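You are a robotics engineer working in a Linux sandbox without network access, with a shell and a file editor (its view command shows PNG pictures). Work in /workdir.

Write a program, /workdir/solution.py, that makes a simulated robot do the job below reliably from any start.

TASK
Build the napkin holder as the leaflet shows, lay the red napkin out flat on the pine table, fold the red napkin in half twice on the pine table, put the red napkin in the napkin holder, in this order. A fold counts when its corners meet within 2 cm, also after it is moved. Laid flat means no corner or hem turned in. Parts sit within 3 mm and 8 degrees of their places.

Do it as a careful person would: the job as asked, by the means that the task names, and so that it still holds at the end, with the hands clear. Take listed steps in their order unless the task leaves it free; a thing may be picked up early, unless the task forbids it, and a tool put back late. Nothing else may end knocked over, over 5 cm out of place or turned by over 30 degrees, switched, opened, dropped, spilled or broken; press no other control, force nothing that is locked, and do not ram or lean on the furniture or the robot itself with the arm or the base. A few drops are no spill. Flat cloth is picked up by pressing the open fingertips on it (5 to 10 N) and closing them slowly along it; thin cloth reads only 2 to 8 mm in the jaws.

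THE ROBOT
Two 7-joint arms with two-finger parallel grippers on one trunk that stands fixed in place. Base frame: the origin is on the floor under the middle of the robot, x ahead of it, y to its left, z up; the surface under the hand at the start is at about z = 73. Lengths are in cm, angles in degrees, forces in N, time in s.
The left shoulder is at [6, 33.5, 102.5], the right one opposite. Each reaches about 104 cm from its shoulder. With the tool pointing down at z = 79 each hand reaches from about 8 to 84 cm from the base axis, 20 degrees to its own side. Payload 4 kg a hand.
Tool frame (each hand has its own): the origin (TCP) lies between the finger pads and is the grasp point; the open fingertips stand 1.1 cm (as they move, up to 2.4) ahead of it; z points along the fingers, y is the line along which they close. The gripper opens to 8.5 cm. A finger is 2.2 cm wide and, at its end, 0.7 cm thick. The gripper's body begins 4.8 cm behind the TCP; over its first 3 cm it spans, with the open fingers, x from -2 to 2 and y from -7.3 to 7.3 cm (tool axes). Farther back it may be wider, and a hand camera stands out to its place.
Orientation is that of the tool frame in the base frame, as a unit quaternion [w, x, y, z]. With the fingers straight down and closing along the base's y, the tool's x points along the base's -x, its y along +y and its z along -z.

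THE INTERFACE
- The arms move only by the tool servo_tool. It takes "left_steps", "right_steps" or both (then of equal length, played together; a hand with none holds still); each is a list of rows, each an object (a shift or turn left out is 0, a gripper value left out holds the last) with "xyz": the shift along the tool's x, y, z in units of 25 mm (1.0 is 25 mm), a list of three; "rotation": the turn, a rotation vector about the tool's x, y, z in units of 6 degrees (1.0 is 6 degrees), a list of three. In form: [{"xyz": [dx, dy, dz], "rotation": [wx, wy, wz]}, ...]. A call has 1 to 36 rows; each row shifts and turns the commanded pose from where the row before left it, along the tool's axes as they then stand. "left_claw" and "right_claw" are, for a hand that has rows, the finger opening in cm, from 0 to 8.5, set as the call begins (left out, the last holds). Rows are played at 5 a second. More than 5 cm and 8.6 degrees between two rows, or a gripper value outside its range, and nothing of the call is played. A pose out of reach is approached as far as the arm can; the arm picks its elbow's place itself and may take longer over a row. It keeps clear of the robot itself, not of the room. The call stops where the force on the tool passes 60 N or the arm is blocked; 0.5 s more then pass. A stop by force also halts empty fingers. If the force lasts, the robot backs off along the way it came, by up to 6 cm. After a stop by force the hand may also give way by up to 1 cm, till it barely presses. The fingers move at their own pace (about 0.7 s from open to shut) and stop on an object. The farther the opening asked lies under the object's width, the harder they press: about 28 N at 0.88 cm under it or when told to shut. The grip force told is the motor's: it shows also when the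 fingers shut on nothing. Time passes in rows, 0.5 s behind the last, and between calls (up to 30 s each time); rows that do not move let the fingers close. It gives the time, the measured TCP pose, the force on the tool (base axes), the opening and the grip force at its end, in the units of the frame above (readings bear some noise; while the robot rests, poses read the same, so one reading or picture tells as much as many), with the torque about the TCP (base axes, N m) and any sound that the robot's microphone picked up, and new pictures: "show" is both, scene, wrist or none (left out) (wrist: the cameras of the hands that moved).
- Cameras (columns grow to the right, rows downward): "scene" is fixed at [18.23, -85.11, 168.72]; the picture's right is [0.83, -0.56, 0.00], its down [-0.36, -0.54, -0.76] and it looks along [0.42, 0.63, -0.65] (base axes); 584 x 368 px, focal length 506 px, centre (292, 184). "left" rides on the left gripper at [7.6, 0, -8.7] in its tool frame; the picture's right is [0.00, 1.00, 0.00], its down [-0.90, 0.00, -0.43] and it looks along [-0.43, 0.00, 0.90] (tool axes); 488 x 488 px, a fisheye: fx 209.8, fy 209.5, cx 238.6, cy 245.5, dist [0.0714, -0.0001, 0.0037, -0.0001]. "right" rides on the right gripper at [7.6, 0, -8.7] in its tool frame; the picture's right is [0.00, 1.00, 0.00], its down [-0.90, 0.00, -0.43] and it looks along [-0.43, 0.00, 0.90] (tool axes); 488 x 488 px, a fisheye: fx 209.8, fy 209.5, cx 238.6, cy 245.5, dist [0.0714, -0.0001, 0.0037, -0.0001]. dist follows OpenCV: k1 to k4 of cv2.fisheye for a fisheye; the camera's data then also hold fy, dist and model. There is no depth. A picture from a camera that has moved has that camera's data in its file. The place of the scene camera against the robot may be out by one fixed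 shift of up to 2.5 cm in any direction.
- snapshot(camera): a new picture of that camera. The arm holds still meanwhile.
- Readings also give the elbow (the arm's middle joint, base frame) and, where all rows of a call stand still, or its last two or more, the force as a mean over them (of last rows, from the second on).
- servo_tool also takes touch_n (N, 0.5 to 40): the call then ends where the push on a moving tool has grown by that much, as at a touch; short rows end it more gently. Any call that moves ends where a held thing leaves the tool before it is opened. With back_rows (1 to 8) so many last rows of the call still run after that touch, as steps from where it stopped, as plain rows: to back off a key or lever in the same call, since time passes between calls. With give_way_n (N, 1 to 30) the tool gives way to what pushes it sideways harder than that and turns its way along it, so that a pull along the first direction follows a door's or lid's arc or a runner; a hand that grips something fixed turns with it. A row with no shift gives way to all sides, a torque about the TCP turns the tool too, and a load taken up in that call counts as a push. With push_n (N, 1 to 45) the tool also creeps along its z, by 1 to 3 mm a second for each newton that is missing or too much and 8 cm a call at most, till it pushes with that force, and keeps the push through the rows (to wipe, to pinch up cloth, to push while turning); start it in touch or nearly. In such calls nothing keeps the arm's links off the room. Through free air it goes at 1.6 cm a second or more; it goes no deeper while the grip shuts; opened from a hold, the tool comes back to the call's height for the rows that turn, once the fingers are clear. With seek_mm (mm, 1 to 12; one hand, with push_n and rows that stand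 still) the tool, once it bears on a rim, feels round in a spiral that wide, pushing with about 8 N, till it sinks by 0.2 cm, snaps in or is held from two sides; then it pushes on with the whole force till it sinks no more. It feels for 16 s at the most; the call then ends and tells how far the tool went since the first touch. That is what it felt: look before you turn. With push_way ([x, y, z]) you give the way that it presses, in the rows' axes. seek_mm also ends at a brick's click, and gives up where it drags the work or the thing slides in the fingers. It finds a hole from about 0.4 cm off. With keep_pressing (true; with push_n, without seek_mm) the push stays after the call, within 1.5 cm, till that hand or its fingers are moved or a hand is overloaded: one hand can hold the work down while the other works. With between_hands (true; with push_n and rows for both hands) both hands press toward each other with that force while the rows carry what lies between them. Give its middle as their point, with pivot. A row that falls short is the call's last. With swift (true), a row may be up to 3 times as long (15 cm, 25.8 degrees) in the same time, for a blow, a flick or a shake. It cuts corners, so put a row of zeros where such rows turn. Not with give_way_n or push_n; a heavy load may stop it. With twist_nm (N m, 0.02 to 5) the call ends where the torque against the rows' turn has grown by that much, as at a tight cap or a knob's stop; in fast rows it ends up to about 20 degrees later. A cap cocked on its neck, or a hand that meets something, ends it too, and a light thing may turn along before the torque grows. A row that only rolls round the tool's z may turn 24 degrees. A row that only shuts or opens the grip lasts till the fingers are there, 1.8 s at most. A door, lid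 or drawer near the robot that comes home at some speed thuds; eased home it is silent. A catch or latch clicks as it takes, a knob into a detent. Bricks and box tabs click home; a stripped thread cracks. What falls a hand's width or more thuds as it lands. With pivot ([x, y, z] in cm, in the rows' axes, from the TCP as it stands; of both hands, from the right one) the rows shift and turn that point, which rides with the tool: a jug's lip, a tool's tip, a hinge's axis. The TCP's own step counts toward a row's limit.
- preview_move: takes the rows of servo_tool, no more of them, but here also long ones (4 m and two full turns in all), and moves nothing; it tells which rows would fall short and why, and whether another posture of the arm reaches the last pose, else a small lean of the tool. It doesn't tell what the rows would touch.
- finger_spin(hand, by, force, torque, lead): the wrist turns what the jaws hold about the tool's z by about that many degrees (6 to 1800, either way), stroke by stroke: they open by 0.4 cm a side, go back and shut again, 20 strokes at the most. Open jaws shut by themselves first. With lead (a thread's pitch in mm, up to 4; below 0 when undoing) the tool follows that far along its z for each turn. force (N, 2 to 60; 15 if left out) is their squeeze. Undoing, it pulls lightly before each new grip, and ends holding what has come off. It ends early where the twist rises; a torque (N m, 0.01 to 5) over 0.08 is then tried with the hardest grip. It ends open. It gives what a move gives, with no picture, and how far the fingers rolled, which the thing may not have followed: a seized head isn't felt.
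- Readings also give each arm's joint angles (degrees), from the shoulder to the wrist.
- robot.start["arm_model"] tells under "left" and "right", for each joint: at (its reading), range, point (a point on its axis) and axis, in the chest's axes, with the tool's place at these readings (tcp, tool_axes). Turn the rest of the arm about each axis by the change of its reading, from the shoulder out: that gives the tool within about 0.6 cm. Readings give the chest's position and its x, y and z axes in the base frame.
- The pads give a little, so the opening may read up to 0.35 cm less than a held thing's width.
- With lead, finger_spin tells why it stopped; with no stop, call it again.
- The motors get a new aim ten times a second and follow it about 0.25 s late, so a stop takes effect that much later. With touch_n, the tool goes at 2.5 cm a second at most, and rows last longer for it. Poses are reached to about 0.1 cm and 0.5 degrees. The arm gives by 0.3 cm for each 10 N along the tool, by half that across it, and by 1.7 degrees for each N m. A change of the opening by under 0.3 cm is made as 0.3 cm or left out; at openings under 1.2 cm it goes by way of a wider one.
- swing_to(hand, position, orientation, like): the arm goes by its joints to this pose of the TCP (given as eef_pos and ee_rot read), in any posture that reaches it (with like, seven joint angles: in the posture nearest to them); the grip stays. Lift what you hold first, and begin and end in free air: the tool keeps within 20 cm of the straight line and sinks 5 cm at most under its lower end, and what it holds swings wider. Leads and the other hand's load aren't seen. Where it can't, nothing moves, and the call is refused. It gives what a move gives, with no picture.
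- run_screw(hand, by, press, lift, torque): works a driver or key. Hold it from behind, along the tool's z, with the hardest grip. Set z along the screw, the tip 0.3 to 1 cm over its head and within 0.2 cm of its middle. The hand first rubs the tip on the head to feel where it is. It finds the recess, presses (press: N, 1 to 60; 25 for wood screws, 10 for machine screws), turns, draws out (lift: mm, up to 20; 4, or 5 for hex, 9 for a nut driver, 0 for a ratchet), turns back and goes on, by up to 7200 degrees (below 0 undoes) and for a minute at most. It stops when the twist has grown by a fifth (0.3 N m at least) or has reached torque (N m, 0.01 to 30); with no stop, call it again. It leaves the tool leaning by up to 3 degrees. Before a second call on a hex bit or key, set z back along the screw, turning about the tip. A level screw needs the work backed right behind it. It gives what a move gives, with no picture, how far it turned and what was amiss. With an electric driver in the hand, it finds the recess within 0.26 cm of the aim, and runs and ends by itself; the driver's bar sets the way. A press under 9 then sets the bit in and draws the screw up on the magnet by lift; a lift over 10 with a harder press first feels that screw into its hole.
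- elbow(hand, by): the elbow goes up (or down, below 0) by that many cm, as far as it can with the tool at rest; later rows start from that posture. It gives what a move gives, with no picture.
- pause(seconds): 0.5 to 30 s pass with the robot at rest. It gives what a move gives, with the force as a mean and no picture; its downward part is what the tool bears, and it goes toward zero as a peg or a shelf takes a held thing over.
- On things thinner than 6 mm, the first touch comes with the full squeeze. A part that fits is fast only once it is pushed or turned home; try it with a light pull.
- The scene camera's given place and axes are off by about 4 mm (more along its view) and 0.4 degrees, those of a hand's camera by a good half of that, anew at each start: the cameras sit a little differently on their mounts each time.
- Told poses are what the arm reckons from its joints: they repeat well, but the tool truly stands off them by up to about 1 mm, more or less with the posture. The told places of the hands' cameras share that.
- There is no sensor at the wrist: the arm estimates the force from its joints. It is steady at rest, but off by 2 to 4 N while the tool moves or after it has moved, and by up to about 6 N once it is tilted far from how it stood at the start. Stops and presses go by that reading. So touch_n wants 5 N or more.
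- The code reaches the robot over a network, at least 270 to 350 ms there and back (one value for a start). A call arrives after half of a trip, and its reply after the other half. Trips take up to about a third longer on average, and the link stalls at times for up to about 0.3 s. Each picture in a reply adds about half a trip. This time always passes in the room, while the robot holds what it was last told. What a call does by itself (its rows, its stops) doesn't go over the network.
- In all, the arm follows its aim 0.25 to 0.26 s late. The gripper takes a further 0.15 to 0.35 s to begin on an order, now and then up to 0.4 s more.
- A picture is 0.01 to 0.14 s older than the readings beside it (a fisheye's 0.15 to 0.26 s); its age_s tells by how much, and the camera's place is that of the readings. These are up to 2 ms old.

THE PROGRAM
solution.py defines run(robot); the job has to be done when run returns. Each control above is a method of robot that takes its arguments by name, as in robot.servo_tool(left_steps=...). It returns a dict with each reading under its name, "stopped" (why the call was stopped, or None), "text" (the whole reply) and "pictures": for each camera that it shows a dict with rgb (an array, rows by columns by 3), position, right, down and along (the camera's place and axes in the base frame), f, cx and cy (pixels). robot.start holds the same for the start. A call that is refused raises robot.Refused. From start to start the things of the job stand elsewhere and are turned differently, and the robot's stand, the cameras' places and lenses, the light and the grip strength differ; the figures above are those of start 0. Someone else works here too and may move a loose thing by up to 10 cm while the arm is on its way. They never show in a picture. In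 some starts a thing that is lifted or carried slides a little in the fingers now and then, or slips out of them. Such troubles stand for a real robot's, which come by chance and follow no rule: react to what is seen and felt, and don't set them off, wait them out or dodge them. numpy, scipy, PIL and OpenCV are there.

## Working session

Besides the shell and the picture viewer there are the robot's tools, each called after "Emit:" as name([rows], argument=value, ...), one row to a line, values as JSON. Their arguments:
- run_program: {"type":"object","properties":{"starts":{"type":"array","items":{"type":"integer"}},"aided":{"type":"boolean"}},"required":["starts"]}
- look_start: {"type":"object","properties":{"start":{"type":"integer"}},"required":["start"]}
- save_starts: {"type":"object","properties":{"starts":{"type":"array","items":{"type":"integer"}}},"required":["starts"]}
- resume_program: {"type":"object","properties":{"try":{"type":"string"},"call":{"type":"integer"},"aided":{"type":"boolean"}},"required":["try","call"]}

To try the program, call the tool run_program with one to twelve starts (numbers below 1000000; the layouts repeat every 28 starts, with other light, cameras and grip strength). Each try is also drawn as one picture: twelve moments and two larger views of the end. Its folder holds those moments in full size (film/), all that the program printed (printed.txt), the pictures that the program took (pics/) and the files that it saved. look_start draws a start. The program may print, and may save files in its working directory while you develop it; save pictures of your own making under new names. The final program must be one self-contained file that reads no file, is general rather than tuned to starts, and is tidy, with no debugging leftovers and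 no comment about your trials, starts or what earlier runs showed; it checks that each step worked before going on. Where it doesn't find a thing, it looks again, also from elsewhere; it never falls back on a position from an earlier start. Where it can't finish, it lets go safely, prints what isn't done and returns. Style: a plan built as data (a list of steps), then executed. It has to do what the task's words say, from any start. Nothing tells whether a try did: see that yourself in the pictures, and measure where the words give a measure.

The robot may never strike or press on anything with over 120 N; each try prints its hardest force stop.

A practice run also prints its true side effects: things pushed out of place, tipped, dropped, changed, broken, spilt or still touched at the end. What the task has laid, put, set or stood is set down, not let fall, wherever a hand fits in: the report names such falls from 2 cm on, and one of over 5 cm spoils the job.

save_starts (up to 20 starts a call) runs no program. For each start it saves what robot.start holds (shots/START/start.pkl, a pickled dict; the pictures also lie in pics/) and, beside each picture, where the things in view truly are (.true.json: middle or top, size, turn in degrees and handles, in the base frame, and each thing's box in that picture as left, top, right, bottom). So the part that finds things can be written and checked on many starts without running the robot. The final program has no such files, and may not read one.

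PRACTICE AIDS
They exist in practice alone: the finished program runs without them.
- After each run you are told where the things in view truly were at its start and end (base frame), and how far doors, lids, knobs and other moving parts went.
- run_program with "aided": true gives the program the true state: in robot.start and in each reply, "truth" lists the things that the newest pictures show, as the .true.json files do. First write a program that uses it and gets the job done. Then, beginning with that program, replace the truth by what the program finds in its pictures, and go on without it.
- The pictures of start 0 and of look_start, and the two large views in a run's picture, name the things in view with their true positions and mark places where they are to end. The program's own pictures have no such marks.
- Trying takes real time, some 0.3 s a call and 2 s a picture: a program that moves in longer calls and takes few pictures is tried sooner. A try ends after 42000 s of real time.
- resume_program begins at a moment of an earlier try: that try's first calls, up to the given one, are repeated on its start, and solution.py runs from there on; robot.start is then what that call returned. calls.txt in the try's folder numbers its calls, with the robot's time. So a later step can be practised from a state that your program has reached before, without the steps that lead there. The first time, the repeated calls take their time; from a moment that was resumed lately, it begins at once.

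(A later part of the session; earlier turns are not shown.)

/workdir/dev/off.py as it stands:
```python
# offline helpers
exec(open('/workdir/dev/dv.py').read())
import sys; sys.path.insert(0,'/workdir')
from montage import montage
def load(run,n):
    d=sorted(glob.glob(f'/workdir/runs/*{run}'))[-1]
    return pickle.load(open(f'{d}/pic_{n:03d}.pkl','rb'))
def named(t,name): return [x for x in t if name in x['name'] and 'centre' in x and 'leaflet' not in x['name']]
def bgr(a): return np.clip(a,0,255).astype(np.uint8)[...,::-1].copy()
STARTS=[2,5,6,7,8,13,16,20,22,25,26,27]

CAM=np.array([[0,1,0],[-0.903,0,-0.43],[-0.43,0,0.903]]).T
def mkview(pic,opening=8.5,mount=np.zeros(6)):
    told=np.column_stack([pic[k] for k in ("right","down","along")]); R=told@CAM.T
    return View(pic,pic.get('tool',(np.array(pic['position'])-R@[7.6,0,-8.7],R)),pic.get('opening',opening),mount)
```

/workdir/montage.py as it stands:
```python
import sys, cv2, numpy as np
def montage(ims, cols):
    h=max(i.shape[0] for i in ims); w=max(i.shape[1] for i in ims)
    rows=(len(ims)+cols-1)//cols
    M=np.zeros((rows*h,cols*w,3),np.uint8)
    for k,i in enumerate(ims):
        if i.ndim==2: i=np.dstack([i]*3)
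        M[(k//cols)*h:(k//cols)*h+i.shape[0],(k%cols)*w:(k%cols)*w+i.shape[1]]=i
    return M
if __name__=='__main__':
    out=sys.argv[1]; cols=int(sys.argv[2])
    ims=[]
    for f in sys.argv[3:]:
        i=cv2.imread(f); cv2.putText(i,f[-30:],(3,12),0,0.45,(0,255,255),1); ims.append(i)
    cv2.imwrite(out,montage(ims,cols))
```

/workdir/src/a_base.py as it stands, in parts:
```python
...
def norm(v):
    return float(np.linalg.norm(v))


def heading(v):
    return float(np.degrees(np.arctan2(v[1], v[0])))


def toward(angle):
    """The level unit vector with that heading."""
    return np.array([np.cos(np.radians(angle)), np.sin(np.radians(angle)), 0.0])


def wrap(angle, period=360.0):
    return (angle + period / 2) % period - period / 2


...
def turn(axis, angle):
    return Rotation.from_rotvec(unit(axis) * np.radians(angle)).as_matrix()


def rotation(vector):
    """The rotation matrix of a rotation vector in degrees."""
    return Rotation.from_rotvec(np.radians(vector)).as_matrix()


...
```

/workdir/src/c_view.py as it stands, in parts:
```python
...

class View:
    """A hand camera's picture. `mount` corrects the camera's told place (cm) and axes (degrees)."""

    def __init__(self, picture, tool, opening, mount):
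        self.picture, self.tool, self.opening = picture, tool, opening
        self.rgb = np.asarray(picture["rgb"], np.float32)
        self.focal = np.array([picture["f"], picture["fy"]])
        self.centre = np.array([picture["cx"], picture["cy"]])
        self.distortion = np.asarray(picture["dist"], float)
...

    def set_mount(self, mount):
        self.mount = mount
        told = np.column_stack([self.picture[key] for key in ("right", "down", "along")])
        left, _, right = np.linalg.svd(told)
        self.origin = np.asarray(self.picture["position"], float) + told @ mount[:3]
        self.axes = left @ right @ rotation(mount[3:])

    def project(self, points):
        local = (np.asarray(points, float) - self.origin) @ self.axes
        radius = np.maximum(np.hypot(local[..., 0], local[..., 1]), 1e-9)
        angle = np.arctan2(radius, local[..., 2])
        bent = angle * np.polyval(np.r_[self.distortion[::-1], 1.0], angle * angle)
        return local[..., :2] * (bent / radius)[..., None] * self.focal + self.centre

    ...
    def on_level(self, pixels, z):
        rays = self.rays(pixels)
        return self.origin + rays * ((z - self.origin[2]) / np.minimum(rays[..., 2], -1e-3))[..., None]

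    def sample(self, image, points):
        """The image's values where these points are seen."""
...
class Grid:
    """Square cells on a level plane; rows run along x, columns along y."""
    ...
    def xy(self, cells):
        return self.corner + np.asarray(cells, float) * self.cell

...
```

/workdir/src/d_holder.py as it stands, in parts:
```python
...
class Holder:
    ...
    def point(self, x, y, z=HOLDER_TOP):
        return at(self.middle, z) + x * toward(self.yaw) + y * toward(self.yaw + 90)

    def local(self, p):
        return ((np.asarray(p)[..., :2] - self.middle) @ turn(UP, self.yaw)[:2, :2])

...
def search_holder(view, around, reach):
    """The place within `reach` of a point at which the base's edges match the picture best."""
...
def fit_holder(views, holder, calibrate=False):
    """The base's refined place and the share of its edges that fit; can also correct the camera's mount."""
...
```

```bash
cd /workdir; cat > dev/t_holder.py <<'E'
exec(open('/workdir/dev/off.py').read())
M=pickle.load(open('/workdir/dev/mounts.pkl','rb'))
for s in (7,8,22,27):
    vs=[mkview(load(f'017_start{s}',n)[0]['right']) for n in (2,6,8,10)]
    t=named(load(f'017_start{s}',6)[1],'napkin holder')[0]
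    h=search_holder(vs[0],(67,-6),18)
    h1,q1=fit_holder(vs[:1],h)
    h2,q2=fit_holder(vs,h1,True)
    e=lambda h:np.round(np.r_[h.middle-t['centre'][:2],h.yaw-t['yaw']-90],2)
    M[s]=vs[0].mount
    print(s,e(h1),round(q1,2),e(h2),round(q2,2),np.round(vs[0].mount,2))
    print('   ',[np.round(np.r_[(r:=fit_holder([v],h2))[0].middle-h2.middle,r[0].yaw-h2.yaw,r[1]],2).tolist() for v in vs])
pickle.dump(M,open('/workdir/dev/mounts.pkl','wb'))
E
python3 dev/t_holder.py; python3 - <<'E'
import pickle
p,t=pickle.load(open('runs/017_start7/pic_002.pkl','rb')); print({k:v for k,v in p['right'].items() if k!='rgb'})
E
cut -c1-200 runs/017_start7/log.txt | head -4
```

```text
7 [ 0.1  -0.14  0.55] 0.84 [0.11 0.01 0.29] 0.96 [-0.04 -0.09  0.16 -0.02 -0.25  0.04]
    [[0.0, 0.01, 0.15, 0.98], [-0.0, -0.01, -0.04, 0.94], [0.0, 0.01, -0.08, 0.98], [-0.02, -0.08, 0.2, 1.0]]
8 [-0.13 -0.12  0.29] 0.54 [ 0.07 -0.02  0.24] 0.98 [ 0.07 -0.06 -0.21  0.04 -0.21 -0.12]
    [[0.0, -0.01, 0.1, 0.94], [0.0, 0.0, -0.06, 0.97], [0.0, -0.01, -0.03, 0.99], [-0.01, 0.01, 0.0, 1.0]]
22 [-0.07  0.1  -0.26] 0.84 [ 0.06 -0.01 -0.61] 0.97 [-0.04 -0.16  0.1   0.04  0.05  0.3 ]
    [[0.01, 0.02, 0.05, 0.99], [-0.01, -0.01, -0.06, 0.99], [0.0, 0.0, 0.05, 0.99], [0.01, -0.1, 0.08, 1.0]]
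27 [ 0.01  0.11 -0.19] 0.92 [-0.12 -0.04  0.06] 0.92 [ 0.02  0.17 -0.03  0.08  0.26 -0.17]
    [[-0.01, 0.01, -0.0, 0.91], [-0.0, -0.01, 0.01, 0.89], [0.01, -0.02, -0.01, 0.95], [-0.06, 0.06, 0.19, 1.0]]
{'position': array([ 63.  , -18.02, 107.38]), 'right': array([ 0.0035, -1.    ,  0.003 ]), 'down': array([-0.9837, -0.0028,  0.1799]), 'along': array([-0.1799, -0.0035, -0.9837]), 'f': 209.8, 'cx': 238.6, 'cy': 245.5, 'fy': 209.5, 'dist': array([ 0.0714, -0.0001,  0.0037, -0.0001]), 'model': 'fisheye', 'age_s': 0.22}
1 servo {'right_steps': 25} t 5.8 real 4  | r [57.99, -17.96, 96.93] w 8.51 g 0.0 F [0.4, 1.0, 3.1] j [2, 28, -25, 90, 22, 53, -35]
2 snapshot {'camera': 'right'} taken
3 servo {'right_steps': 12} t 9.8 real 7  | r [61.43, -34.57, 90.09] w 8.51 g 0.0 F [0.7, 2.8, 1.8] j [-4, 34, -3, 88, 2, 48, -90]
4 snapshot {'camera': 'right'} taken
```

```bash
cd /workdir; cat > src/e_parts.py <<'E'


# ---------------------------------------------------------------- finding fences and trees

SUPPORTS = (TABLE_Z, 74.2, HOLDER_TOP)


def block(x, y, z):
    return np.array(list(itertools.product(x, y, z)), float)


def frustum(*levels):
    return np.array([at(radius * toward(angle), z) for z, radius in levels for angle in range(0, 360, 20)])


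@dataclass(eq=False)
class Shape:
    """A part as convex pieces (corners, whether it has the part's colour), z up from the middle of its foot."""
    name: str
    colour: str
    pieces: list
    rests: list

    @cached_property
    def corners(self):
        return np.concatenate([corners for corners, _ in self.pieces])

    @cached_property
    def body(self):
        """Points spread through the coloured pieces."""
        random = np.random.default_rng(0)
        return np.concatenate([random.dirichlet(np.full(len(corners), 0.4), 80 // len(self.pieces)) @ corners
                               for corners, coloured in self.pieces if coloured])


FENCE = Shape("fence", "white",
              [(block((x, x + 2.5), (-0.7, 0.7), (0, 1)), True) for x in (-5, -2.5, 0, 2.5)]
              + [(block((x, x + 4.5), (-0.2, 0.2), (2.6, 3.15)), True) for x in (-4.5, 0)]
              + [(np.r_[block((x - 0.43, x + 0.43), (-0.35, 0.35), (1, 3.65)), block([x], (-0.35, 0.35), [4.2])], True)
                 for x in np.arange(-4.5, 5, 1.5)],
              rests=[(0, range(0, 180, 10)), (97, range(0, 360, 15))])
TREE = Shape("tree", "green",
             [(frustum((0, 1.2), (2.2, 1.2)), False), (frustum((2.2, 1.6), (3.5, 0.98)), True),
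              (frustum((3.5, 1.27), (4.7, 0.66)), True), (frustum((4.7, 0.93), (5.8, 0.32)), True),
              (frustum((5.8, 0.32), (6.4, 0.02)), False)],
             rests=[(0, [0]), (104, range(0, 360, 30))])


@dataclass(eq=False)
class Part:
    shape: Shape
    foot: np.ndarray
    axes: np.ndarray
    match: float = 0.0

    def points(self, local):
        return np.asarray(local) @ self.axes.T + self.foot

    @property
    def middle(self):
        return self.points(self.shape.body.mean(0))

    @property
    def tilt(self):
        return float(np.degrees(np.arccos(np.clip(self.axes[2, 2], -1, 1))))

    def moved(self, shift, spin=np.zeros(3)):
        """The part shifted, and turned about its middle by a rotation vector."""
        R = rotation(spin)
        return Part(self.shape, self.middle + shift + R @ (self.foot - self.middle), R @ self.axes)


def resting(shape, tilt, yaw, middle, support):
    part = Part(shape, np.zeros(3), turn(UP, yaw) @ turn((1, 0, 0), tilt))
    return part.moved(at(np.asarray(middle)[:2] - part.middle[:2], support - part.points(shape.corners)[:, 2].min()))


def silhouette(view, part, corner, size):
    """The part's coloured area as the camera would see it, in a window of the picture."""
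    canvas = np.zeros(size[::-1] * 3, np.uint8)
    corners = part.points(part.shape.corners)
    pixels = np.rint(((view.project(corners) - corner) * 3 + 1) * 16).astype(np.int32)
    ends = np.cumsum([len(piece) for piece, _ in part.shape.pieces])
    pieces = zip(np.split(pixels, ends), np.split(corners, ends), part.shape.pieces)
    for outline, _, (_, coloured) in sorted(pieces, key=lambda piece: -norm(piece[1].mean(0) - view.origin)):
        cv2.fillConvexPoly(canvas, cv2.convexHull(outline), 255 * coloured, shift=4)
    return cv2.resize(canvas, size, interpolation=cv2.INTER_AREA).astype(np.float32) / 255
E
cat > dev/t_col.py <<'E'
exec(open('/workdir/dev/off.py').read())
import matplotlib
E
python3 -c "import matplotlib" ; python3 - <<'E'
exec(open('/workdir/dev/off.py').read())
ims=[]
for r,n in (('017_start8',2),('017_start8',10),('017_start27',4),('015_start5',2),('015_start2',2),('015_start26',2),('015_start7',2),('016_start0',37)):
    v=mkview(load(r,n)[0]['right']); a=cv2.GaussianBlur(v.rgb,(0,0),0.7)[:320]
    L=np.log(a+8)
    ims+= [bgr(a),bgr(np.dstack([255+(L[...,2]-L[...,0])*330-40]*3)),bgr(np.dstack([a[...,2]]*3))]
cv2.imwrite('v/a.png',cv2.resize(montage(ims,6),None,fx=0.62,fy=0.62,interpolation=cv2.INTER_AREA))
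E
```

```text
Traceback (most recent call last):
  File "<string>", line 1, in <module>
    import matplotlib
ModuleNotFoundError: No module named 'matplotlib'
```

View /workdir/v/a.png

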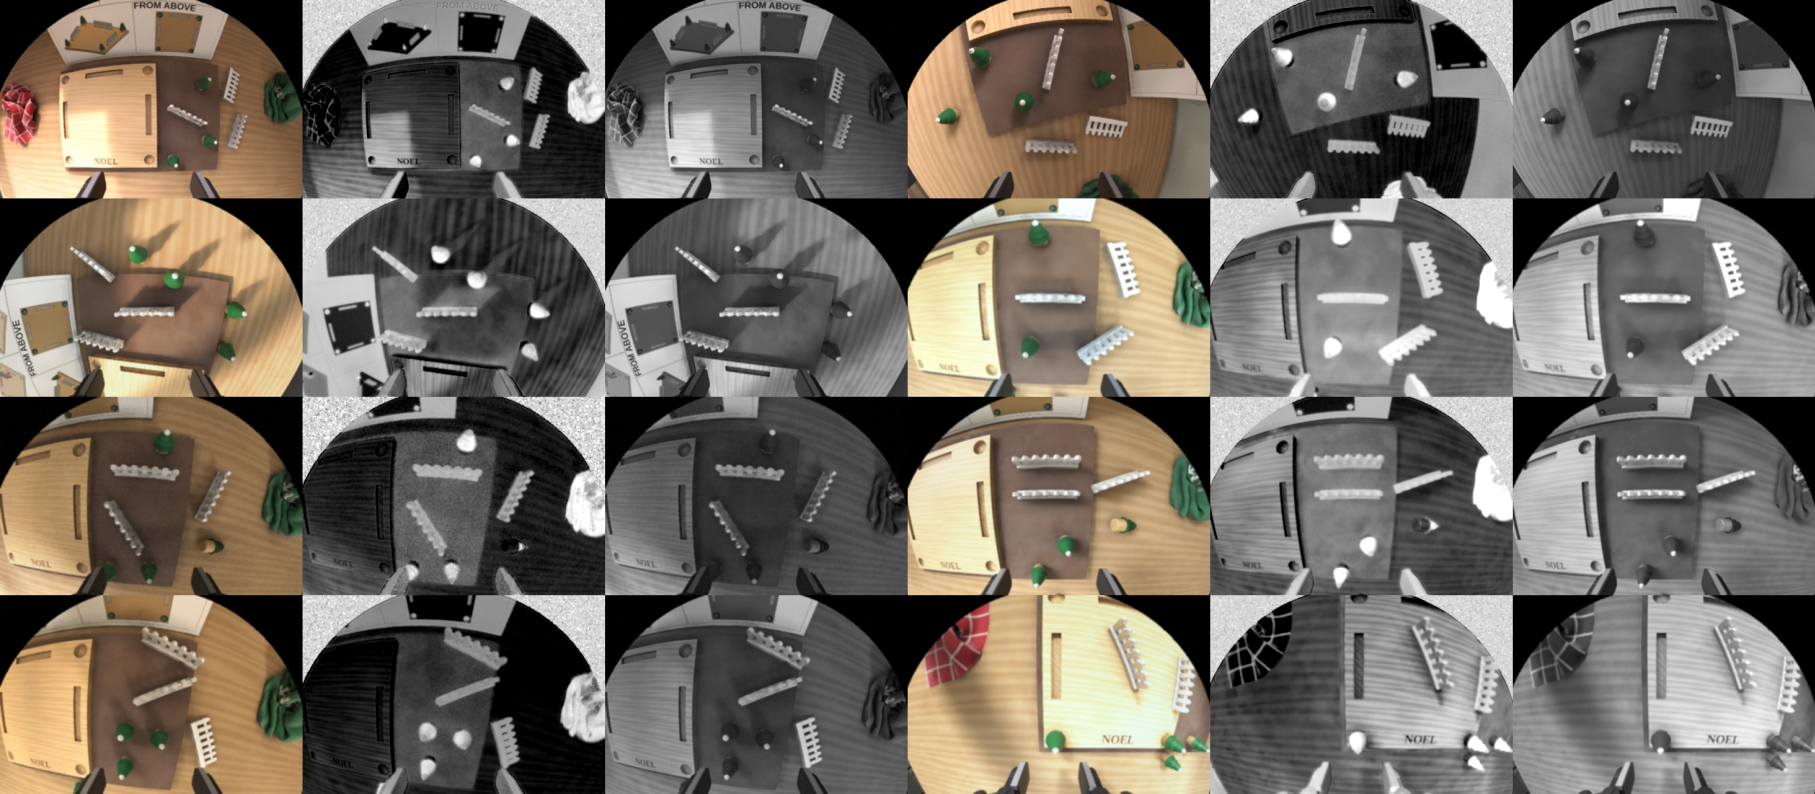

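```bash
cd /workdir; python3 - <<'E'
s=open('src/c_view.py').read()
s=s.replace('''    def set_mount(self, mount):
''','''    @cached_property
    def green(self):
        red, green, blue = cv2.GaussianBlur(self.rgb, (0, 0), 0.6).transpose(2, 0, 1)
        return np.clip((green - np.maximum(red, 0.9 * blue)) / (green + 15) / 0.16, 0, 1) * (green > red + 2)

    @cached_property
    def white(self):
        """How far each pixel stands out, in blue against red, from the wood and the board round it."""
        red, _, blue = np.log(cv2.GaussianBlur(self.rgb, (0, 0), 0.7) + 8).transpose(2, 0, 1)
        tint = blue - 0.85 * red
        usable = (cv2.dilate(self.green, disc(2)) < 0.5) & (self.clear > 0.5)
        smooth = cv2.GaussianBlur(tint, (0, 0), 1.5)
        ground = cv2.dilate(cv2.erode(np.where(usable, smooth, np.float32(9)), disc(24)), disc(24))
        crest = cv2.dilate(np.where(usable, smooth, np.float32(-9)), disc(8))
        return np.clip((tint - ground - 0.05) / np.maximum(crest - ground - 0.09, 0.14), 0, 1) * usable

    def set_mount(self, mount):
''').replace('''class View:''','''def disc(radius):
    return cv2.getStructuringElement(cv2.MORPH_ELLIPSE, (2 * radius + 1,) * 2)


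class View:''')
open('src/c_view.py','w').write(s)
E
cat >> src/e_parts.py <<'E'


class Window:
    """The piece of a picture round a part, without what other parts explain."""

    def __init__(self, view, part, others):
        pixels = view.project(part.points(part.shape.corners))
        limit = np.array(view.rgb.shape[1::-1])
        self.view, self.corner = view, np.clip(pixels.min(0) - 14, 0, limit - 4).astype(int)
        self.size = np.clip(pixels.max(0) + 14, self.corner + 4, limit).astype(int) - self.corner
        crop = np.s_[self.corner[1]:self.corner[1] + self.size[1], self.corner[0]:self.corner[0] + self.size[0]]
        self.seen, self.weight = getattr(view, part.shape.colour)[crop], view.clear[crop].copy()
        for other in others:
            if norm(other.middle - part.middle) < 15:
                self.weight *= 1 - cv2.dilate(self.draw(other), disc(1))

    def draw(self, part):
        return silhouette(self.view, part, self.corner, self.size)

    def misses(self, part, blur):
        return cv2.GaussianBlur((self.draw(part) - self.seen) * self.weight, (0, 0), blur).ravel()

    def overlap(self, part):
        """The area that drawing and picture share, and that either covers, close round the part."""
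        drawn = self.draw(part)
        near = cv2.dilate(drawn, disc(5)) * self.weight
        return np.array([np.sum(np.minimum(drawn, self.seen) * near), np.sum(np.maximum(drawn, self.seen) * near)])


def fit_part(views, part, others=(), ways=np.eye(6), blurs=(4.0, 2.0, 1.0)):
    """Shifts and turns a part, along `ways` only, till its outline matches the pictures."""
    nudges = np.asarray(ways) * (0.1, 0.1, 0.1, 2, 2, 2)
    for blur in blurs:
        windows = [Window(view, part, others) for view in views]

        def misses(candidate):
            return np.concatenate([window.misses(candidate, blur) for window in windows])

        for _ in range(5):
            now = misses(part)
            slopes = np.array([misses(part.moved(nudge[:3], nudge[3:])) - now for nudge in nudges])
            step = np.linalg.solve(slopes @ slopes.T + np.eye(len(nudges)) * 0.2 / blur, -slopes @ now)
            trials = [part.moved(*np.split(step @ nudges * scale, 2)) for scale in (1.0, 2.0)]
            costs = [np.sum(misses(trial) ** 2) for trial in trials]
            if min(costs) > 0.998 * np.sum(now ** 2):
                break
            part = trials[int(np.argmin(costs))]
    shared, covered = sum(Window(view, part, others).overlap(part) for view in views)
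    return Part(part.shape, part.foot, part.axes, float(shared / (covered + 30)))


def guesses(views, shape, grid, allowed):
    """Resting poses at which the part's colour fills its body in all pictures, best first."""
    levels, rim = np.arange(TABLE_Z + 0.3, 82.0, 0.6), 24
    volume = []
    for z in levels:
        points = grid.points(z)
        seen, clear = ([view.sample(getattr(view, key), points) for view in views] for key in (shape.colour, "clear"))
        least = np.min(np.where(np.array(clear) > 0.5, seen, 1.0), 0) * np.minimum(np.sum(clear, 0) / 2, 1)
        volume.append(np.pad(least.astype(np.float32), rim))

    def mean_at(points):
        cells = np.rint(np.c_[(points[:, 2] - levels[0]) / 0.6, points[:, :2] / grid.cell + rim]).astype(int)
        return sum(volume[k][i:i + grid.shape[0], j:j + grid.shape[1]] for k, i, j in cells) / len(cells)

    found = []
    for tilt, yaws in shape.rests:
        scores, poses = [], list(itertools.product(yaws, SUPPORTS))
        for yaw, support in poses:
            body = resting(shape, tilt, 0, (0, 0), support).points(shape.body)
            half = np.abs(body[:, :2]).max(0) + 1.1
            ring = [at(half * toward(a)[:2] / np.abs(toward(a)).max(), body[:, 2].mean()) for a in range(0, 360, 12)]
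            scores.append(mean_at(body @ turn(UP, yaw).T) - 0.8 * mean_at(ring @ turn(UP, yaw).T))
        best, which = np.max(scores, 0) * allowed, np.argmax(scores, 0)
        for cell in np.argwhere((best == ndimage.maximum_filter(best, 7)) & (best > 0.25)):
            yaw, support = poses[which[tuple(cell)]]
            found.append((best[tuple(cell)], resting(shape, tilt, yaw, grid.xy(cell), support)))
    return [part for _, part in sorted(found, key=lambda item: -item[0])]


def find_parts(views, shape, grid, allowed, most, known=()):
    """Up to `most` parts of that shape which the pictures show within the allowed cells."""
    def apart(part, others):
        return all(norm(part.middle - other.middle) > 1.6 for other in others if other.shape is shape)

    fits = [fit_part(views, guess, known, blurs=(2.5, 1.2)) for guess in guesses(views, shape, grid, allowed)[:12]]
    parts = []
    for fit in sorted(fits, key=lambda fit: -fit.match):
        if len(parts) < most and fit.match > 0.35 and apart(fit, [*parts, *known]):
            fit = fit_part(views, fit, [*parts, *known], blurs=(1.0,))
            if fit.match > 0.45 and TABLE_Z - 0.7 < fit.points(shape.corners)[:, 2].min() < HOLDER_TOP + 0.7:
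                parts.append(fit)
    return parts
E
cat >> dev/off.py <<'E'
def centre(p): return p.points([0,0,2.1 if p.shape is FENCE else 3.2])
def cmp(p,t):
    ts=named(t,p.shape.name); b=min(ts,key=lambda x:norm(centre(p)-x['centre']))
    dy=wrap(heading(p.axes[:,0])-b['yaw'],180) if p.shape is FENCE else 0
    return f"{np.round(centre(p)-b['centre'],1).tolist()} y{dy:.0f} t{p.tilt:.0f}/{b['tilt']} m{p.match:.2f}"
def overlay(v,parts):
    im=cv2.resize(bgr(v.rgb),None,fx=2,fy=2)
    for p in parts:
        s=cv2.resize(silhouette(v,p,np.zeros(2,int),np.array([488,488])),None,fx=2,fy=2)
        cs,_=cv2.findContours((s>0.5).astype(np.uint8),cv2.RETR_LIST,cv2.CHAIN_APPROX_NONE); cv2.drawContours(im,cs,-1,(255,0,255),1)
    return im
E
cat > dev/t_parts.py <<'E'
exec(open('/workdir/dev/off.py').read())
M=pickle.load(open('/workdir/dev/mounts.pkl','rb'))
ims=[]
for r,s,ns in [('017',s,(2,4,10)) for s in (7,8,22,27)]+[('015',s,(1,2,3)) for s in (2,5,6,13,16,20,25,26)]:
    if len(sys.argv)>1 and str(s) not in sys.argv[1:]: continue
    t0=time.time()
    vs=[mkview(load(f'{r}_start{s}',n)[0]['right'],8.5,M[s]) for n in ns]; t=load(f'{r}_start{s}',ns[0])[1]
    h,_=fit_holder(vs[:1],search_holder(vs[0],(67,-6),18))
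    g=Grid(h.point(-8,-18),32,0.35); loc=h.local(g.points(0)); ok=(loc[...,0]<17)
    tr=find_parts(vs,TREE,g,ok,5); t1=time.time()
    fe=find_parts(vs,FENCE,g,ok,4,tr)
    print(s,round(t1-t0,1),round(time.time()-t1,1)); print('  ',*[cmp(p,t) for p in tr],sep=' | '); print('  ',*[cmp(p,t) for p in fe],sep=' | ')
    ims.append(cv2.resize(bgr(np.dstack([vs[1].white*255,np.maximum(vs[1].white,vs[1].green)*255,vs[1].white*255])),None,fx=0.75,fy=0.75)[:270])
cv2.imwrite('v/a.png',montage(ims,4))
E
python3 dev/t_parts.py
```

```text
7 2.4 2.3
   | [0.1, 0.1, -0.2] y0 t3/0 m0.89 | [0.1, 0.0, -0.3] y0 t1/0 m0.87 | [0.4, 0.1, -0.2] y0 t25/0 m0.77 | [0.6, -0.5, -0.6] y0 t108/0 m0.56 | [8.3, -20.5, 1.0] y0 t65/0 m0.53
   | [0.1, -0.0, 0.2] y1 t1/0 m0.89 | [0.1, -0.1, 0.2] y1 t98/97 m0.88 | [0.2, -0.0, 0.4] y-1 t7/0 m0.73 | [6.9, 15.5, 2.3] y-18 t77/0 m0.65
8 2.3 2.3
   | [0.1, -0.0, -0.2] y0 t3/0 m0.88 | [0.1, 0.1, -0.2] y0 t3/0 m0.85 | [0.4, 0.1, -0.5] y0 t26/0 m0.78 | [1.2, -0.1, 0.2] y0 t71/0 m0.72
   | [0.0, -0.0, 0.2] y-0 t1/0 m0.90 | [-0.0, -0.1, 0.1] y0 t100/97 m0.87 | [0.0, 0.0, 0.1] y0 t1/0 m0.84 | [16.7, 11.6, 2.5] y48 t57/0 m0.61
22 2.3 2.3
   | [0.1, -0.1, -0.3] y0 t0/0 m0.90 | [0.1, 0.1, -0.1] y0 t1/0 m0.84 | [-0.0, -0.2, -0.3] y0 t2/0 m0.84 | [-0.3, 0.3, -1.2] y0 t64/0 m0.71
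   | [0.1, -0.1, 0.1] y-1 t2/0 m0.88 | [-0.1, -0.4, 0.1] y0 t99/97 m0.87 | [0.1, -0.1, 0.3] y-0 t2/0 m0.77 | [9.4, -9.2, 2.1] y-33 t41/0 m0.69
27 2.4 2.5
   | [-0.2, 0.0, -0.1] y0 t4/0 m0.85 | [0.1, 0.4, 0.2] y0 t16/0 m0.79 | [0.7, 0.4, 1.0] y0 t25/0 m0.75 | [0.2, 0.7, 0.4] y0 t29/0 m0.73
   | [-0.3, 0.2, 0.6] y-0 t11/13 m0.81 | [-0.1, 0.1, 0.3] y1 t1/0 m0.81 | [-0.1, -0.0, 0.5] y1 t1/0 m0.77 | [7.8, 7.3, 2.0] y-83 t115/0 m0.59
2 2.5 2.4
   | [0.5, -0.1, -0.6] y0 t3/0 m0.84 | [0.0, 0.1, -0.8] y0 t25/0 m0.74 | [-0.3, -0.1, -1.0] y0 t8/0 m0.68
   | [0.6, -0.0, -0.9] y1 t3/0 m0.80 | [0.4, -0.4, -0.3] y0 t3/0 m0.77 | [0.2, -0.1, 0.0] y2 t3/0 m0.65 | [-7.1, 28.6, 0.2] y81 t40/0 m0.50
5 2.7 2.2
   | [-0.1, -0.1, -0.1] y0 t3/0 m0.87 | [0.3, -0.1, -0.1] y0 t1/0 m0.86 | [0.0, -0.2, -0.1] y0 t2/0 m0.83 | [0.7, -0.2, 0.5] y0 t108/104 m0.48
   | [0.1, -0.4, -0.2] y-1 t13/12 m0.85 | [0.2, 0.0, -0.4] y0 t2/0 m0.85 | [0.3, -0.5, 0.0] y-0 t102/97 m0.83 | [-2.6, 10.0, 0.1] y-86 t25/0 m0.58
6 2.4 2.1
   | [0.6, -0.2, -1.1] y0 t3/0 m0.83 | [-0.1, 0.2, -0.4] y0 t2/0 m0.81 | [-0.0, 0.1, -0.1] y0 t3/0 m0.81 | [0.3, 0.1, -0.8] y0 t18/0 m0.79
   | [0.4, 0.1, -0.8] y1 t4/0 m0.69 | [0.5, 0.2, -0.0] y1 t4/0 m0.66 | [-9.2, 10.7, -0.4] y-86 t30/0 m0.63 | [-0.2, 10.3, -0.3] y-88 t25/0 m0.64
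13 1.3 1.4
   | [-0.0, 0.1, 0.2] y0 t2/0 m0.88 | [0.2, 0.2, 0.4] y0 t5/0 m0.83 | [-0.2, 0.2, 0.0] y0 t1/0 m0.82 | [0.6, 0.5, 0.9] y0 t25/0 m0.78 | [7.8, -11.3, 1.5] y0 t77/0 m0.67
   | [-0.1, 0.1, 0.4] y0 t6/0 m0.79 | [0.2, 0.1, 0.0] y2 t3/0 m0.83 | [0.3, 0.0, 0.7] y5 t20/0 m0.68
16 2.1 2.4
   | [-0.0, -0.2, 0.1] y0 t3/0 m0.91 | [0.2, 0.1, -0.0] y0 t2/0 m0.86 | [-0.0, 0.0, -0.2] y0 t2/0 m0.84 | [0.6, 0.4, 0.5] y0 t25/0 m0.79
   | [-0.1, 0.0, 0.5] y-2 t3/0 m0.87 | [0.0, -0.1, 0.3] y-0 t1/0 m0.84 | [0.0, 0.1, 0.7] y-0 t2/0 m0.78 | [-27.8, -14.9, 2.1] y15 t16/0 m0.70
20 2.6 2.7
   | [-0.0, -0.1, 0.1] y0 t1/0 m0.86 | [0.1, 0.1, 0.1] y0 t2/0 m0.85 | [-0.1, 0.0, 0.0] y0 t3/0 m0.83 | [0.0, 0.1, 0.0] y0 t4/0 m0.82
   | [-0.2, -0.1, 0.4] y1 t2/0 m0.87 | [-0.1, 0.1, 0.5] y0 t0/0 m0.85 | [-0.2, 0.3, 1.0] y9 t66/0 m0.72 | [-2.7, 2.6, 5.2] y38 t65/0 m0.66
25 2.4 2.4
   | [-0.1, 0.1, -0.4] y0 t1/0 m0.88 | [-0.3, 0.1, -0.5] y0 t2/0 m0.85 | [0.2, 0.3, -1.4] y0 t89/0 m0.65
   | [0.0, -0.1, -0.1] y-1 t0/0 m0.90 | [0.0, -0.1, -0.2] y-0 t1/0 m0.89 | [0.4, -0.1, -0.2] y-1 t1/0 m0.75 | [2.8, 9.3, 0.5] y87 t29/0 m0.64
26 2.6 2.6
   | [-0.1, 0.1, -0.6] y0 t1/0 m0.89 | [-0.2, 0.1, -0.4] y0 t1/0 m0.85 | [-0.0, 0.1, -1.4] y0 t25/0 m0.79
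   | [0.5, -0.1, -0.5] y-0 t2/0 m0.72 | [0.4, -0.0, -0.9] y0 t4/0 m0.69 | [-0.5, 9.9, 0.2] y-89 t27/0 m0.65
```

View /workdir/v/a.png

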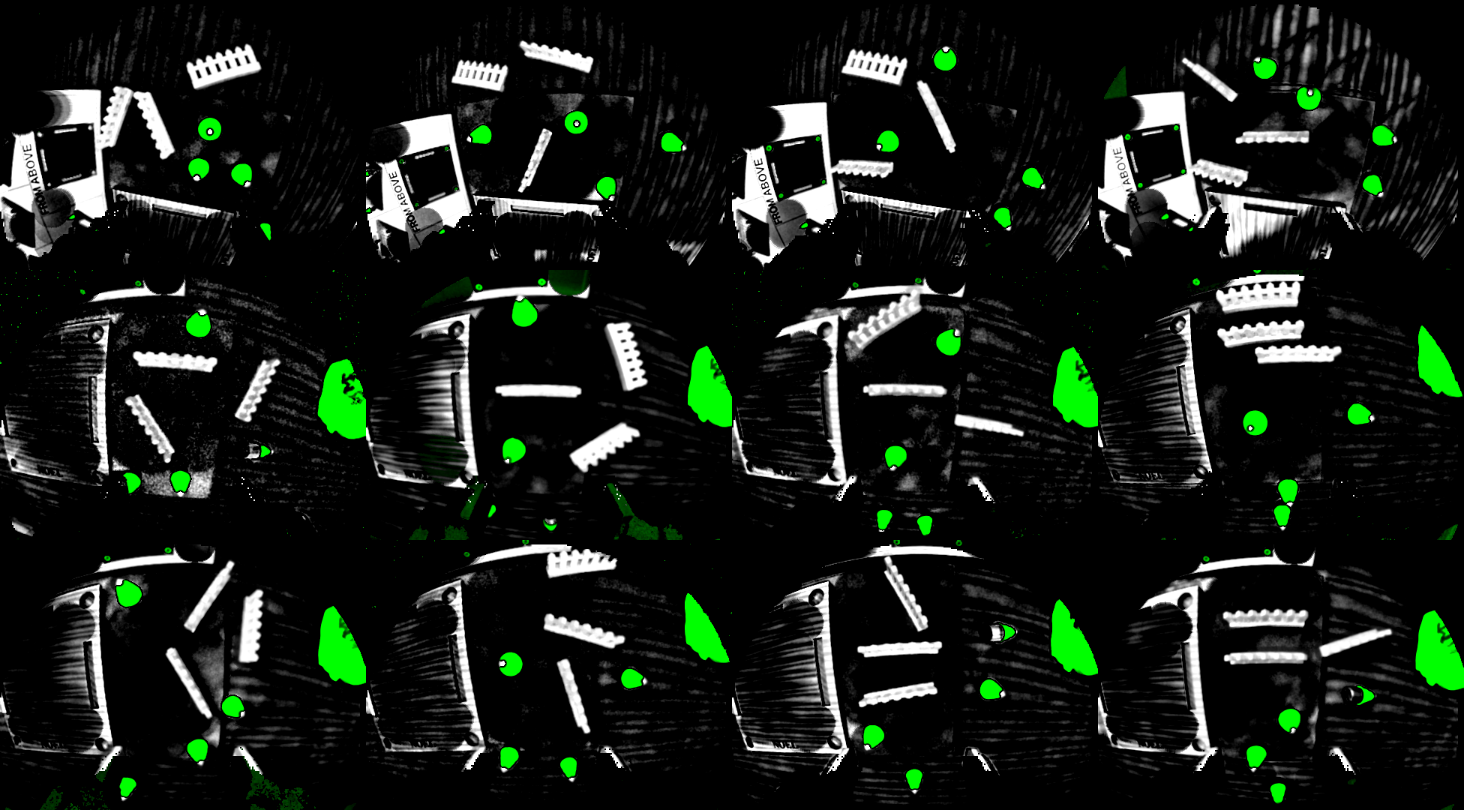

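```bash
cd /workdir; python3 - <<'E'
s=open('src/c_view.py').read()
a=s.index('    @cached_property\n    def green'); b=s.index('    def set_mount')
s=s[:a]+'''    @cached_property
    def logs(self):
        return np.log(cv2.GaussianBlur(self.rgb, (0, 0), 0.7) + 8).transpose(2, 0, 1)

    @cached_property
    def green(self):
        red, green, blue = self.logs
        tint = green - 0.75 * red - 0.25 * blue - 0.1 * np.maximum(green - 4.4, -0.7)
        return np.clip((tint - 0.04) / 0.14, 0, 1)

    @cached_property
    def white(self):
        """How far each pixel stands out, in blue against red, from the wood and the board round it."""
        red, _, blue = self.logs
        tint = blue - 0.85 * red
        usable = (cv2.dilate(self.green, disc(1)) < 0.6) & (self.clear > 0.5)
        smooth = cv2.GaussianBlur(tint, (0, 0), 1.5)
        crest = cv2.dilate(np.where(usable, smooth, np.float32(-9)), disc(7))
        ground = np.where(usable, cv2.erode(crest, disc(7)), np.float32(9))
        ground = cv2.dilate(cv2.erode(ground, disc(30)), disc(30))
        return np.clip((tint - ground - 0.03) / np.maximum(crest - ground - 0.05, 0.14), 0, 1) * usable

'''+s[b:]
open('src/c_view.py','w').write(s)
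s=open('src/e_parts.py').read()
a=s.index('def find_parts')
s=s[:a]+'''def settle(views, part, others=()):
    """The best fit near a part's pose: at rest on a level surface, unless a free pose matches clearly better."""
    shape = part.shape
    tilt = min((tilt for tilt, _ in shape.rests), key=lambda tilt: abs(tilt - part.tilt))
    yaw = heading(part.axes[:, 2]) + 90 if tilt else heading(part.axes[:, 0])
    fits = [fit_part(views, resting(shape, tilt, yaw, part.middle, z), others, LEVEL_WAYS) for z in SUPPORTS]
    level = max(fits, key=lambda fit: fit.match)
    free = fit_part(views, level, others, blurs=(2.0, 1.0))
    tipped = abs(free.tilt - tilt) > 3 and TABLE_Z - 0.6 < free.bottom < HOLDER_TOP + 0.6
    return free if tipped and free.match > level.match + shape.doubt else level


def find_parts(views, shape, grid, allowed, known=()):
    """The parts of that shape which the pictures show within the allowed cells, the clearest first."""
    fits = [fit_part(views, guess, known, LEVEL_WAYS, (2.5, 1.2)) for guess in guesses(views, shape, grid, allowed)[:14]]
    parts = []
    for fit in sorted(fits, key=lambda fit: -fit.match):
        others = [*parts, *known]
        if fit.match > 0.35 and all(norm(fit.middle - other.middle) > 1.6 for other in others):
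            fit = settle(views, fit, others)
            if fit.match > 0.5:
                parts.append(fit)
    return sorted(parts, key=lambda part: -part.match)
'''
s=s.replace('''SUPPORTS = (TABLE_Z, 74.2, HOLDER_TOP)
''','''SUPPORTS = (TABLE_Z, 74.2, HOLDER_TOP)
LEVEL_WAYS = np.eye(6)[[0, 1, 5]]
''').replace('''    rests: list
''','''    rests: list
    doubt: float
''').replace("(97, range(0, 360, 15))])","(97, range(0, 360, 15))], doubt=0.025)").replace("(104, range(0, 360, 30))])","(104, range(0, 360, 30))], doubt=0.08)")
s=s.replace('''    @property
    def tilt(self):''','''    @property
    def bottom(self):
        return self.points(self.shape.corners)[:, 2].min()

    @property
    def tilt(self):''').replace("support - part.points(shape.corners)[:, 2].min()","support - part.bottom")
open('src/e_parts.py','w').write(s)
s=open('dev/t_parts.py').read()
s=s.replace("ok,5)","ok)").replace("ok,4,tr","ok,tr").replace("    g=Grid","""    for v in vs:
        l=h.local(v.on_level(np.stack(np.indices((488,488))[::-1],-1),73)); v.clear[(l[...,0]>16.3)&(abs(l[...,1]+9)<24)]=0
    g=Grid""")
open('dev/t_parts.py','w').write(s)
E
python3 dev/t_parts.py
```

```text
7 5.4 6.7
   | [0.1, -0.0, 0.0] y0 t0/0 m0.90 | [0.1, -0.0, -0.0] y0 t0/0 m0.88 | [0.1, 0.0, -0.0] y0 t0/0 m0.88 | [0.5, -0.4, -0.7] y0 t104/0 m0.58
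   | [0.1, -0.0, 0.0] y0 t0/0 m0.87 | [0.1, -0.1, 0.0] y0 t97/97 m0.87 | [0.2, -0.1, 0.0] y0 t0/0 m0.79
8 4.6 4.8
   | [-0.0, -0.0, 0.0] y0 t0/0 m0.91 | [0.0, 0.1, 0.0] y0 t0/0 m0.89 | [0.0, 0.0, 0.0] y0 t0/0 m0.88 | [0.1, -0.0, 0.0] y0 t0/0 m0.88
   | [0.0, -0.1, 0.0] y0 t0/0 m0.88 | [0.0, -0.1, 0.0] y1 t97/97 m0.86 | [0.1, 0.1, 0.0] y0 t0/0 m0.81
22 5.6 4.4
   | [0.0, -0.1, 0.0] y0 t0/0 m0.89 | [-0.0, -0.1, 0.0] y0 t0/0 m0.87 | [0.1, 0.0, 0.0] y0 t0/0 m0.86 | [-0.3, 0.3, -1.3] y0 t66/0 m0.72
   | [-0.0, -0.4, 0.0] y1 t97/97 m0.86 | [0.0, -0.0, 0.0] y-1 t0/0 m0.85 | [0.2, -0.0, 0.0] y-0 t0/0 m0.79 | [-20.9, 38.4, -2.7] y18 t97/0 m0.69
27 4.4 4.8
   | [-0.0, 0.2, 0.0] y0 t0/0 m0.88 | [-0.1, 0.1, 0.0] y0 t0/0 m0.85 | [0.0, 0.1, 0.0] y0 t0/0 m0.85 | [-0.0, -0.3, -0.7] y0 t57/0 m0.81
   | [-0.3, 0.2, 0.6] y-0 t13/13 m0.80 | [-0.1, 0.1, 0.0] y0 t0/0 m0.78 | [-0.0, 0.1, 0.0] y0 t0/0 m0.77 | [-6.1, 8.5, 1.6] y11 t0/0 m0.54 | [-0.5, 13.3, -2.7] y-89 t97/0 m0.54 | [0.6, 16.1, -1.2] y-76 t0/0 m0.53
2 4.4 3.8
   | [0.2, -0.1, 0.0] y0 t0/0 m0.85 | [0.1, -0.2, -0.0] y0 t0/0 m0.74 | [9.9, -14.2, 4.7] y0 t0/104 m0.72 | [14.5, -11.3, 2.8] y0 t104/104 m0.71 | [-0.3, 0.0, -1.2] y0 t0/0 m0.71 | [9.3, -11.9, 1.2] y0 t104/104 m0.69 | [6.4, -15.3, 4.7] y0 t0/104 m0.61 | [11.1, -9.7, 4.7] y0 t0/104 m0.55 | [8.2, -12.0, 4.7] y0 t0/104 m0.50
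   | [0.7, 0.0, -1.2] y1 t0/0 m0.78 | [0.4, -0.3, 0.0] y1 t0/0 m0.74 | [0.2, -0.1, 0.0] y1 t0/0 m0.64 | [-29.5, 33.0, -2.7] y76 t97/0 m0.55
5 4.8 3.8
   | [0.2, -0.1, 0.0] y0 t0/0 m0.88 | [0.1, -0.2, 0.0] y0 t0/0 m0.84 | [-5.6, -29.9, -1.2] y0 t0/0 m0.81 | [0.1, -0.3, 0.0] y0 t0/0 m0.81 | [-8.0, -33.6, -1.9] y0 t104/0 m0.76 | [-4.5, -26.7, -0.3] y0 t104/0 m0.70 | [-10.0, -27.9, 1.6] y0 t0/0 m0.67 | [-7.8, -25.3, 1.6] y0 t0/0 m0.56
   | [0.0, -0.3, -0.2] y-1 t13/12 m0.84 | [0.2, -0.0, 0.0] y0 t0/0 m0.83 | [0.3, -0.5, 0.0] y-0 t97/97 m0.82
6 4.9 4.2
   | [1.0, -22.4, -3.1] y0 t104/0 m0.84 | [0.6, -0.2, -1.2] y0 t0/0 m0.82 | [0.0, 0.1, 0.0] y0 t0/0 m0.80 | [-0.1, 0.1, -1.2] y0 t0/0 m0.80 | [0.2, 0.0, 0.0] y0 t0/0 m0.79 | [-3.7, -24.0, -0.3] y0 t104/0 m0.71 | [-1.3, -20.9, -1.2] y0 t0/0 m0.65 | [-6.8, -20.6, 1.6] y0 t0/0 m0.63 | [-4.9, -17.9, 1.6] y0 t0/0 m0.57
   | [-32.7, 27.2, 1.6] y52 t0/0 m0.68 | [0.4, 0.2, 0.0] y1 t0/0 m0.66 | [0.5, 0.2, -1.2] y0 t0/0 m0.66 | [0.1, -0.1, -0.6] y-0 t0/7 m0.63 | [-30.3, 1.7, 2.2] y-44 t0/7 m0.59
13 4.1 4.2
   | [-0.0, 0.1, 0.0] y0 t0/0 m0.86 | [0.1, 0.2, -0.0] y0 t0/0 m0.85 | [-0.1, 0.2, 0.0] y0 t0/0 m0.84 | [-0.2, 0.2, 0.0] y0 t0/0 m0.82 | [10.7, -12.7, 0.0] y0 t0/0 m0.71 | [6.3, -15.4, 0.9] y0 t104/0 m0.68 | [7.2, -10.9, 2.8] y0 t0/0 m0.65 | [8.2, -14.9, -1.9] y0 t104/0 m0.52
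   | [-0.0, 0.0, 0.0] y-0 t0/0 m0.75 | [0.7, 0.5, -1.2] y1 t0/0 m0.51
16 4.1 6.3
   | [-0.0, -0.2, 0.0] y0 t0/0 m0.91 | [0.3, 0.0, 0.0] y0 t0/0 m0.86 | [0.2, 0.0, 0.0] y0 t0/0 m0.84 | [-0.0, 0.1, 0.0] y0 t0/0 m0.84 | [11.3, -20.8, -0.7] y0 t104/0 m0.67 | [8.1, -15.7, 2.8] y0 t0/0 m0.57 | [11.7, -16.4, 0.9] y0 t104/0 m0.56
   | [0.1, -0.1, 0.0] y-1 t0/0 m0.86 | [0.2, -0.1, 0.0] y-0 t0/0 m0.80 | [0.1, 0.1, 0.0] y-0 t0/0 m0.75 | [-28.0, -15.6, 1.6] y15 t0/0 m0.65 | [-27.0, 19.8, 2.7] y-75 t11/0 m0.64
20 4.0 5.7
   | [-0.0, -0.1, 0.0] y0 t0/0 m0.87 | [0.1, 0.1, 0.0] y0 t0/0 m0.85 | [-0.1, 0.1, 0.0] y0 t0/0 m0.84 | [0.1, 0.1, 0.0] y0 t0/0 m0.83 | [5.9, -12.0, 2.8] y0 t0/0 m0.83 | [10.0, -10.0, 0.9] y0 t104/0 m0.73 | [7.7, -11.1, 0.9] y0 t104/0 m0.64 | [9.4, -13.5, -1.9] y0 t104/0 m0.53
   | [0.0, -0.2, 0.0] y0 t0/0 m0.84 | [-0.0, -0.1, 0.0] y0 t0/0 m0.83 | [-0.1, -0.0, 0.0] y-0 t0/0 m0.79
25 4.5 6.0
   | [0.0, -0.1, 0.0] y0 t0/0 m0.87 | [0.0, 0.0, 0.0] y0 t0/0 m0.85 | [-0.1, -0.0, 0.0] y0 t0/0 m0.83 | [-0.1, -0.2, -0.0] y0 t104/104 m0.68 | [-2.9, -11.9, 4.7] y0 t0/104 m0.64 | [1.1, -14.3, 2.8] y0 t104/104 m0.62 | [2.2, -9.8, 2.8] y0 t104/104 m0.60 | [-1.4, -9.1, 4.7] y0 t0/104 m0.59
   | [0.0, -0.1, 0.0] y-1 t0/0 m0.88 | [0.0, -0.1, 0.0] y-0 t0/0 m0.86 | [0.2, -0.1, 0.0] y-1 t0/0 m0.77 | [-26.3, -19.2, -1.2] y-61 t0/0 m0.70 | [-24.2, 20.0, 1.6] y40 t0/0 m0.68
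26 3.9 3.3
   | [-0.3, 0.1, -1.2] y0 t0/0 m0.85 | [0.1, 0.1, 0.0] y0 t0/0 m0.83 | [-0.2, -0.2, -1.2] y0 t0/0 m0.81 | [7.8, -12.8, 4.7] y0 t0/104 m0.74 | [10.3, -8.6, 4.7] y0 t0/104 m0.72 | [6.8, -10.8, 2.8] y0 t104/104 m0.61 | [-0.3, -0.4, -0.0] y0 t104/104 m0.59 | [5.2, -11.4, 4.7] y0 t0/104 m0.57 | [8.1, -10.9, 2.8] y0 t104/104 m0.51
   | [0.3, -0.2, 0.0] y-0 t0/0 m0.69 | [0.1, -0.5, -0.6] y-1 t0/8 m0.69 | [0.5, -0.0, -1.2] y-1 t0/0 m0.66 | [-31.5, 24.3, 0.0] y47 t0/0 m0.66 | [-32.4, -14.1, 1.6] y-54 t0/0 m0.59
```

View /workdir/v/a.png

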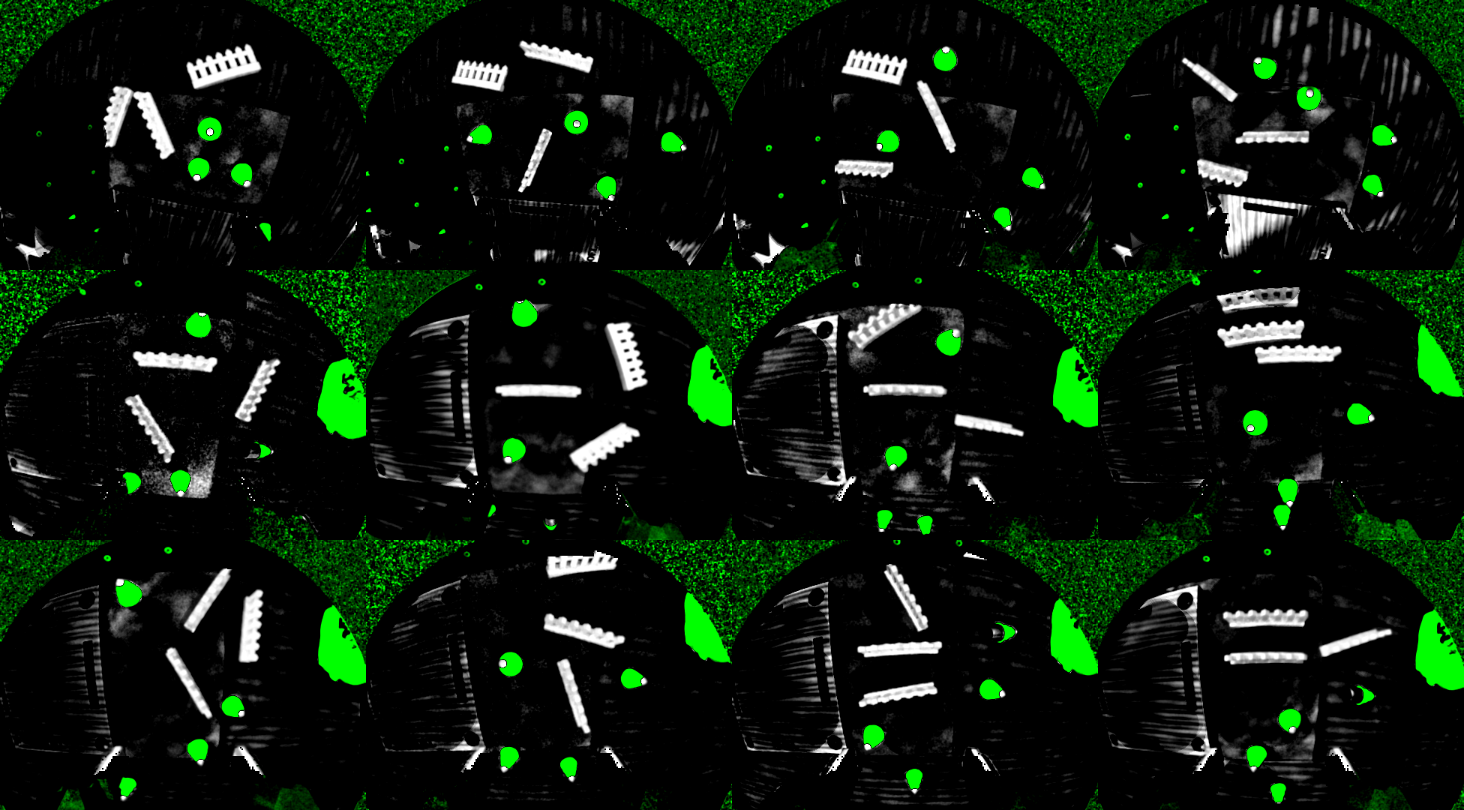

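```bash
cd /workdir; python3 - <<'E'
exec(open('/workdir/dev/off.py').read())
M=pickle.load(open('/workdir/dev/mounts.pkl','rb'))
ims=[]
for s in (2,5,25,26):
    vs=[mkview(load(f'015_start{s}',n)[0]['right'],8.5,M[s]) for n in (1,2,3)]; t=load(f'015_start{s}',1)[1]
    f=[f for f in named(t,'tree') if f['tilt']>80][0]
    fits=[fit_part(vs,resting(TREE,104,y,f['centre'],73),(),LEVEL_WAYS) for y in range(0,360,60)]
    p=max(fits,key=lambda f:f.match); print(s,[round(f.match,2) for f in fits],cmp(p,t))
    for v in vs[1:]:
        x,y=v.project(p.middle).astype(int); o=overlay(v,[p])[2*y-70:2*y+70,2*x-70:2*x+70]
        ims+=[cv2.resize(o,None,fx=2,fy=2),cv2.resize((v.green[y-35:y+35,x-35:x+35]*255).astype(np.uint8),None,fx=4,fy=4)]
cv2.imwrite('v/a.png',montage(ims,4))
E
```

```text
2 [0.53, 0.53, 0.43, 0.43, 0.43, 0.53] [0.1, -0.2, -0.0] y0 t104/104 m0.53
5 [0.49, 0.34, 0.5, 0.5, 0.5, 0.49] [0.1, -0.2, -0.0] y0 t104/104 m0.50
25 [0.67, 0.68, 0.49, 0.48, 0.4, 0.68] [-0.1, -0.2, -0.0] y0 t104/104 m0.68
26 [0.59, 0.59, 0.49, 0.45, 0.45, 0.58] [-0.3, -0.3, -0.0] y0 t104/104 m0.59
```

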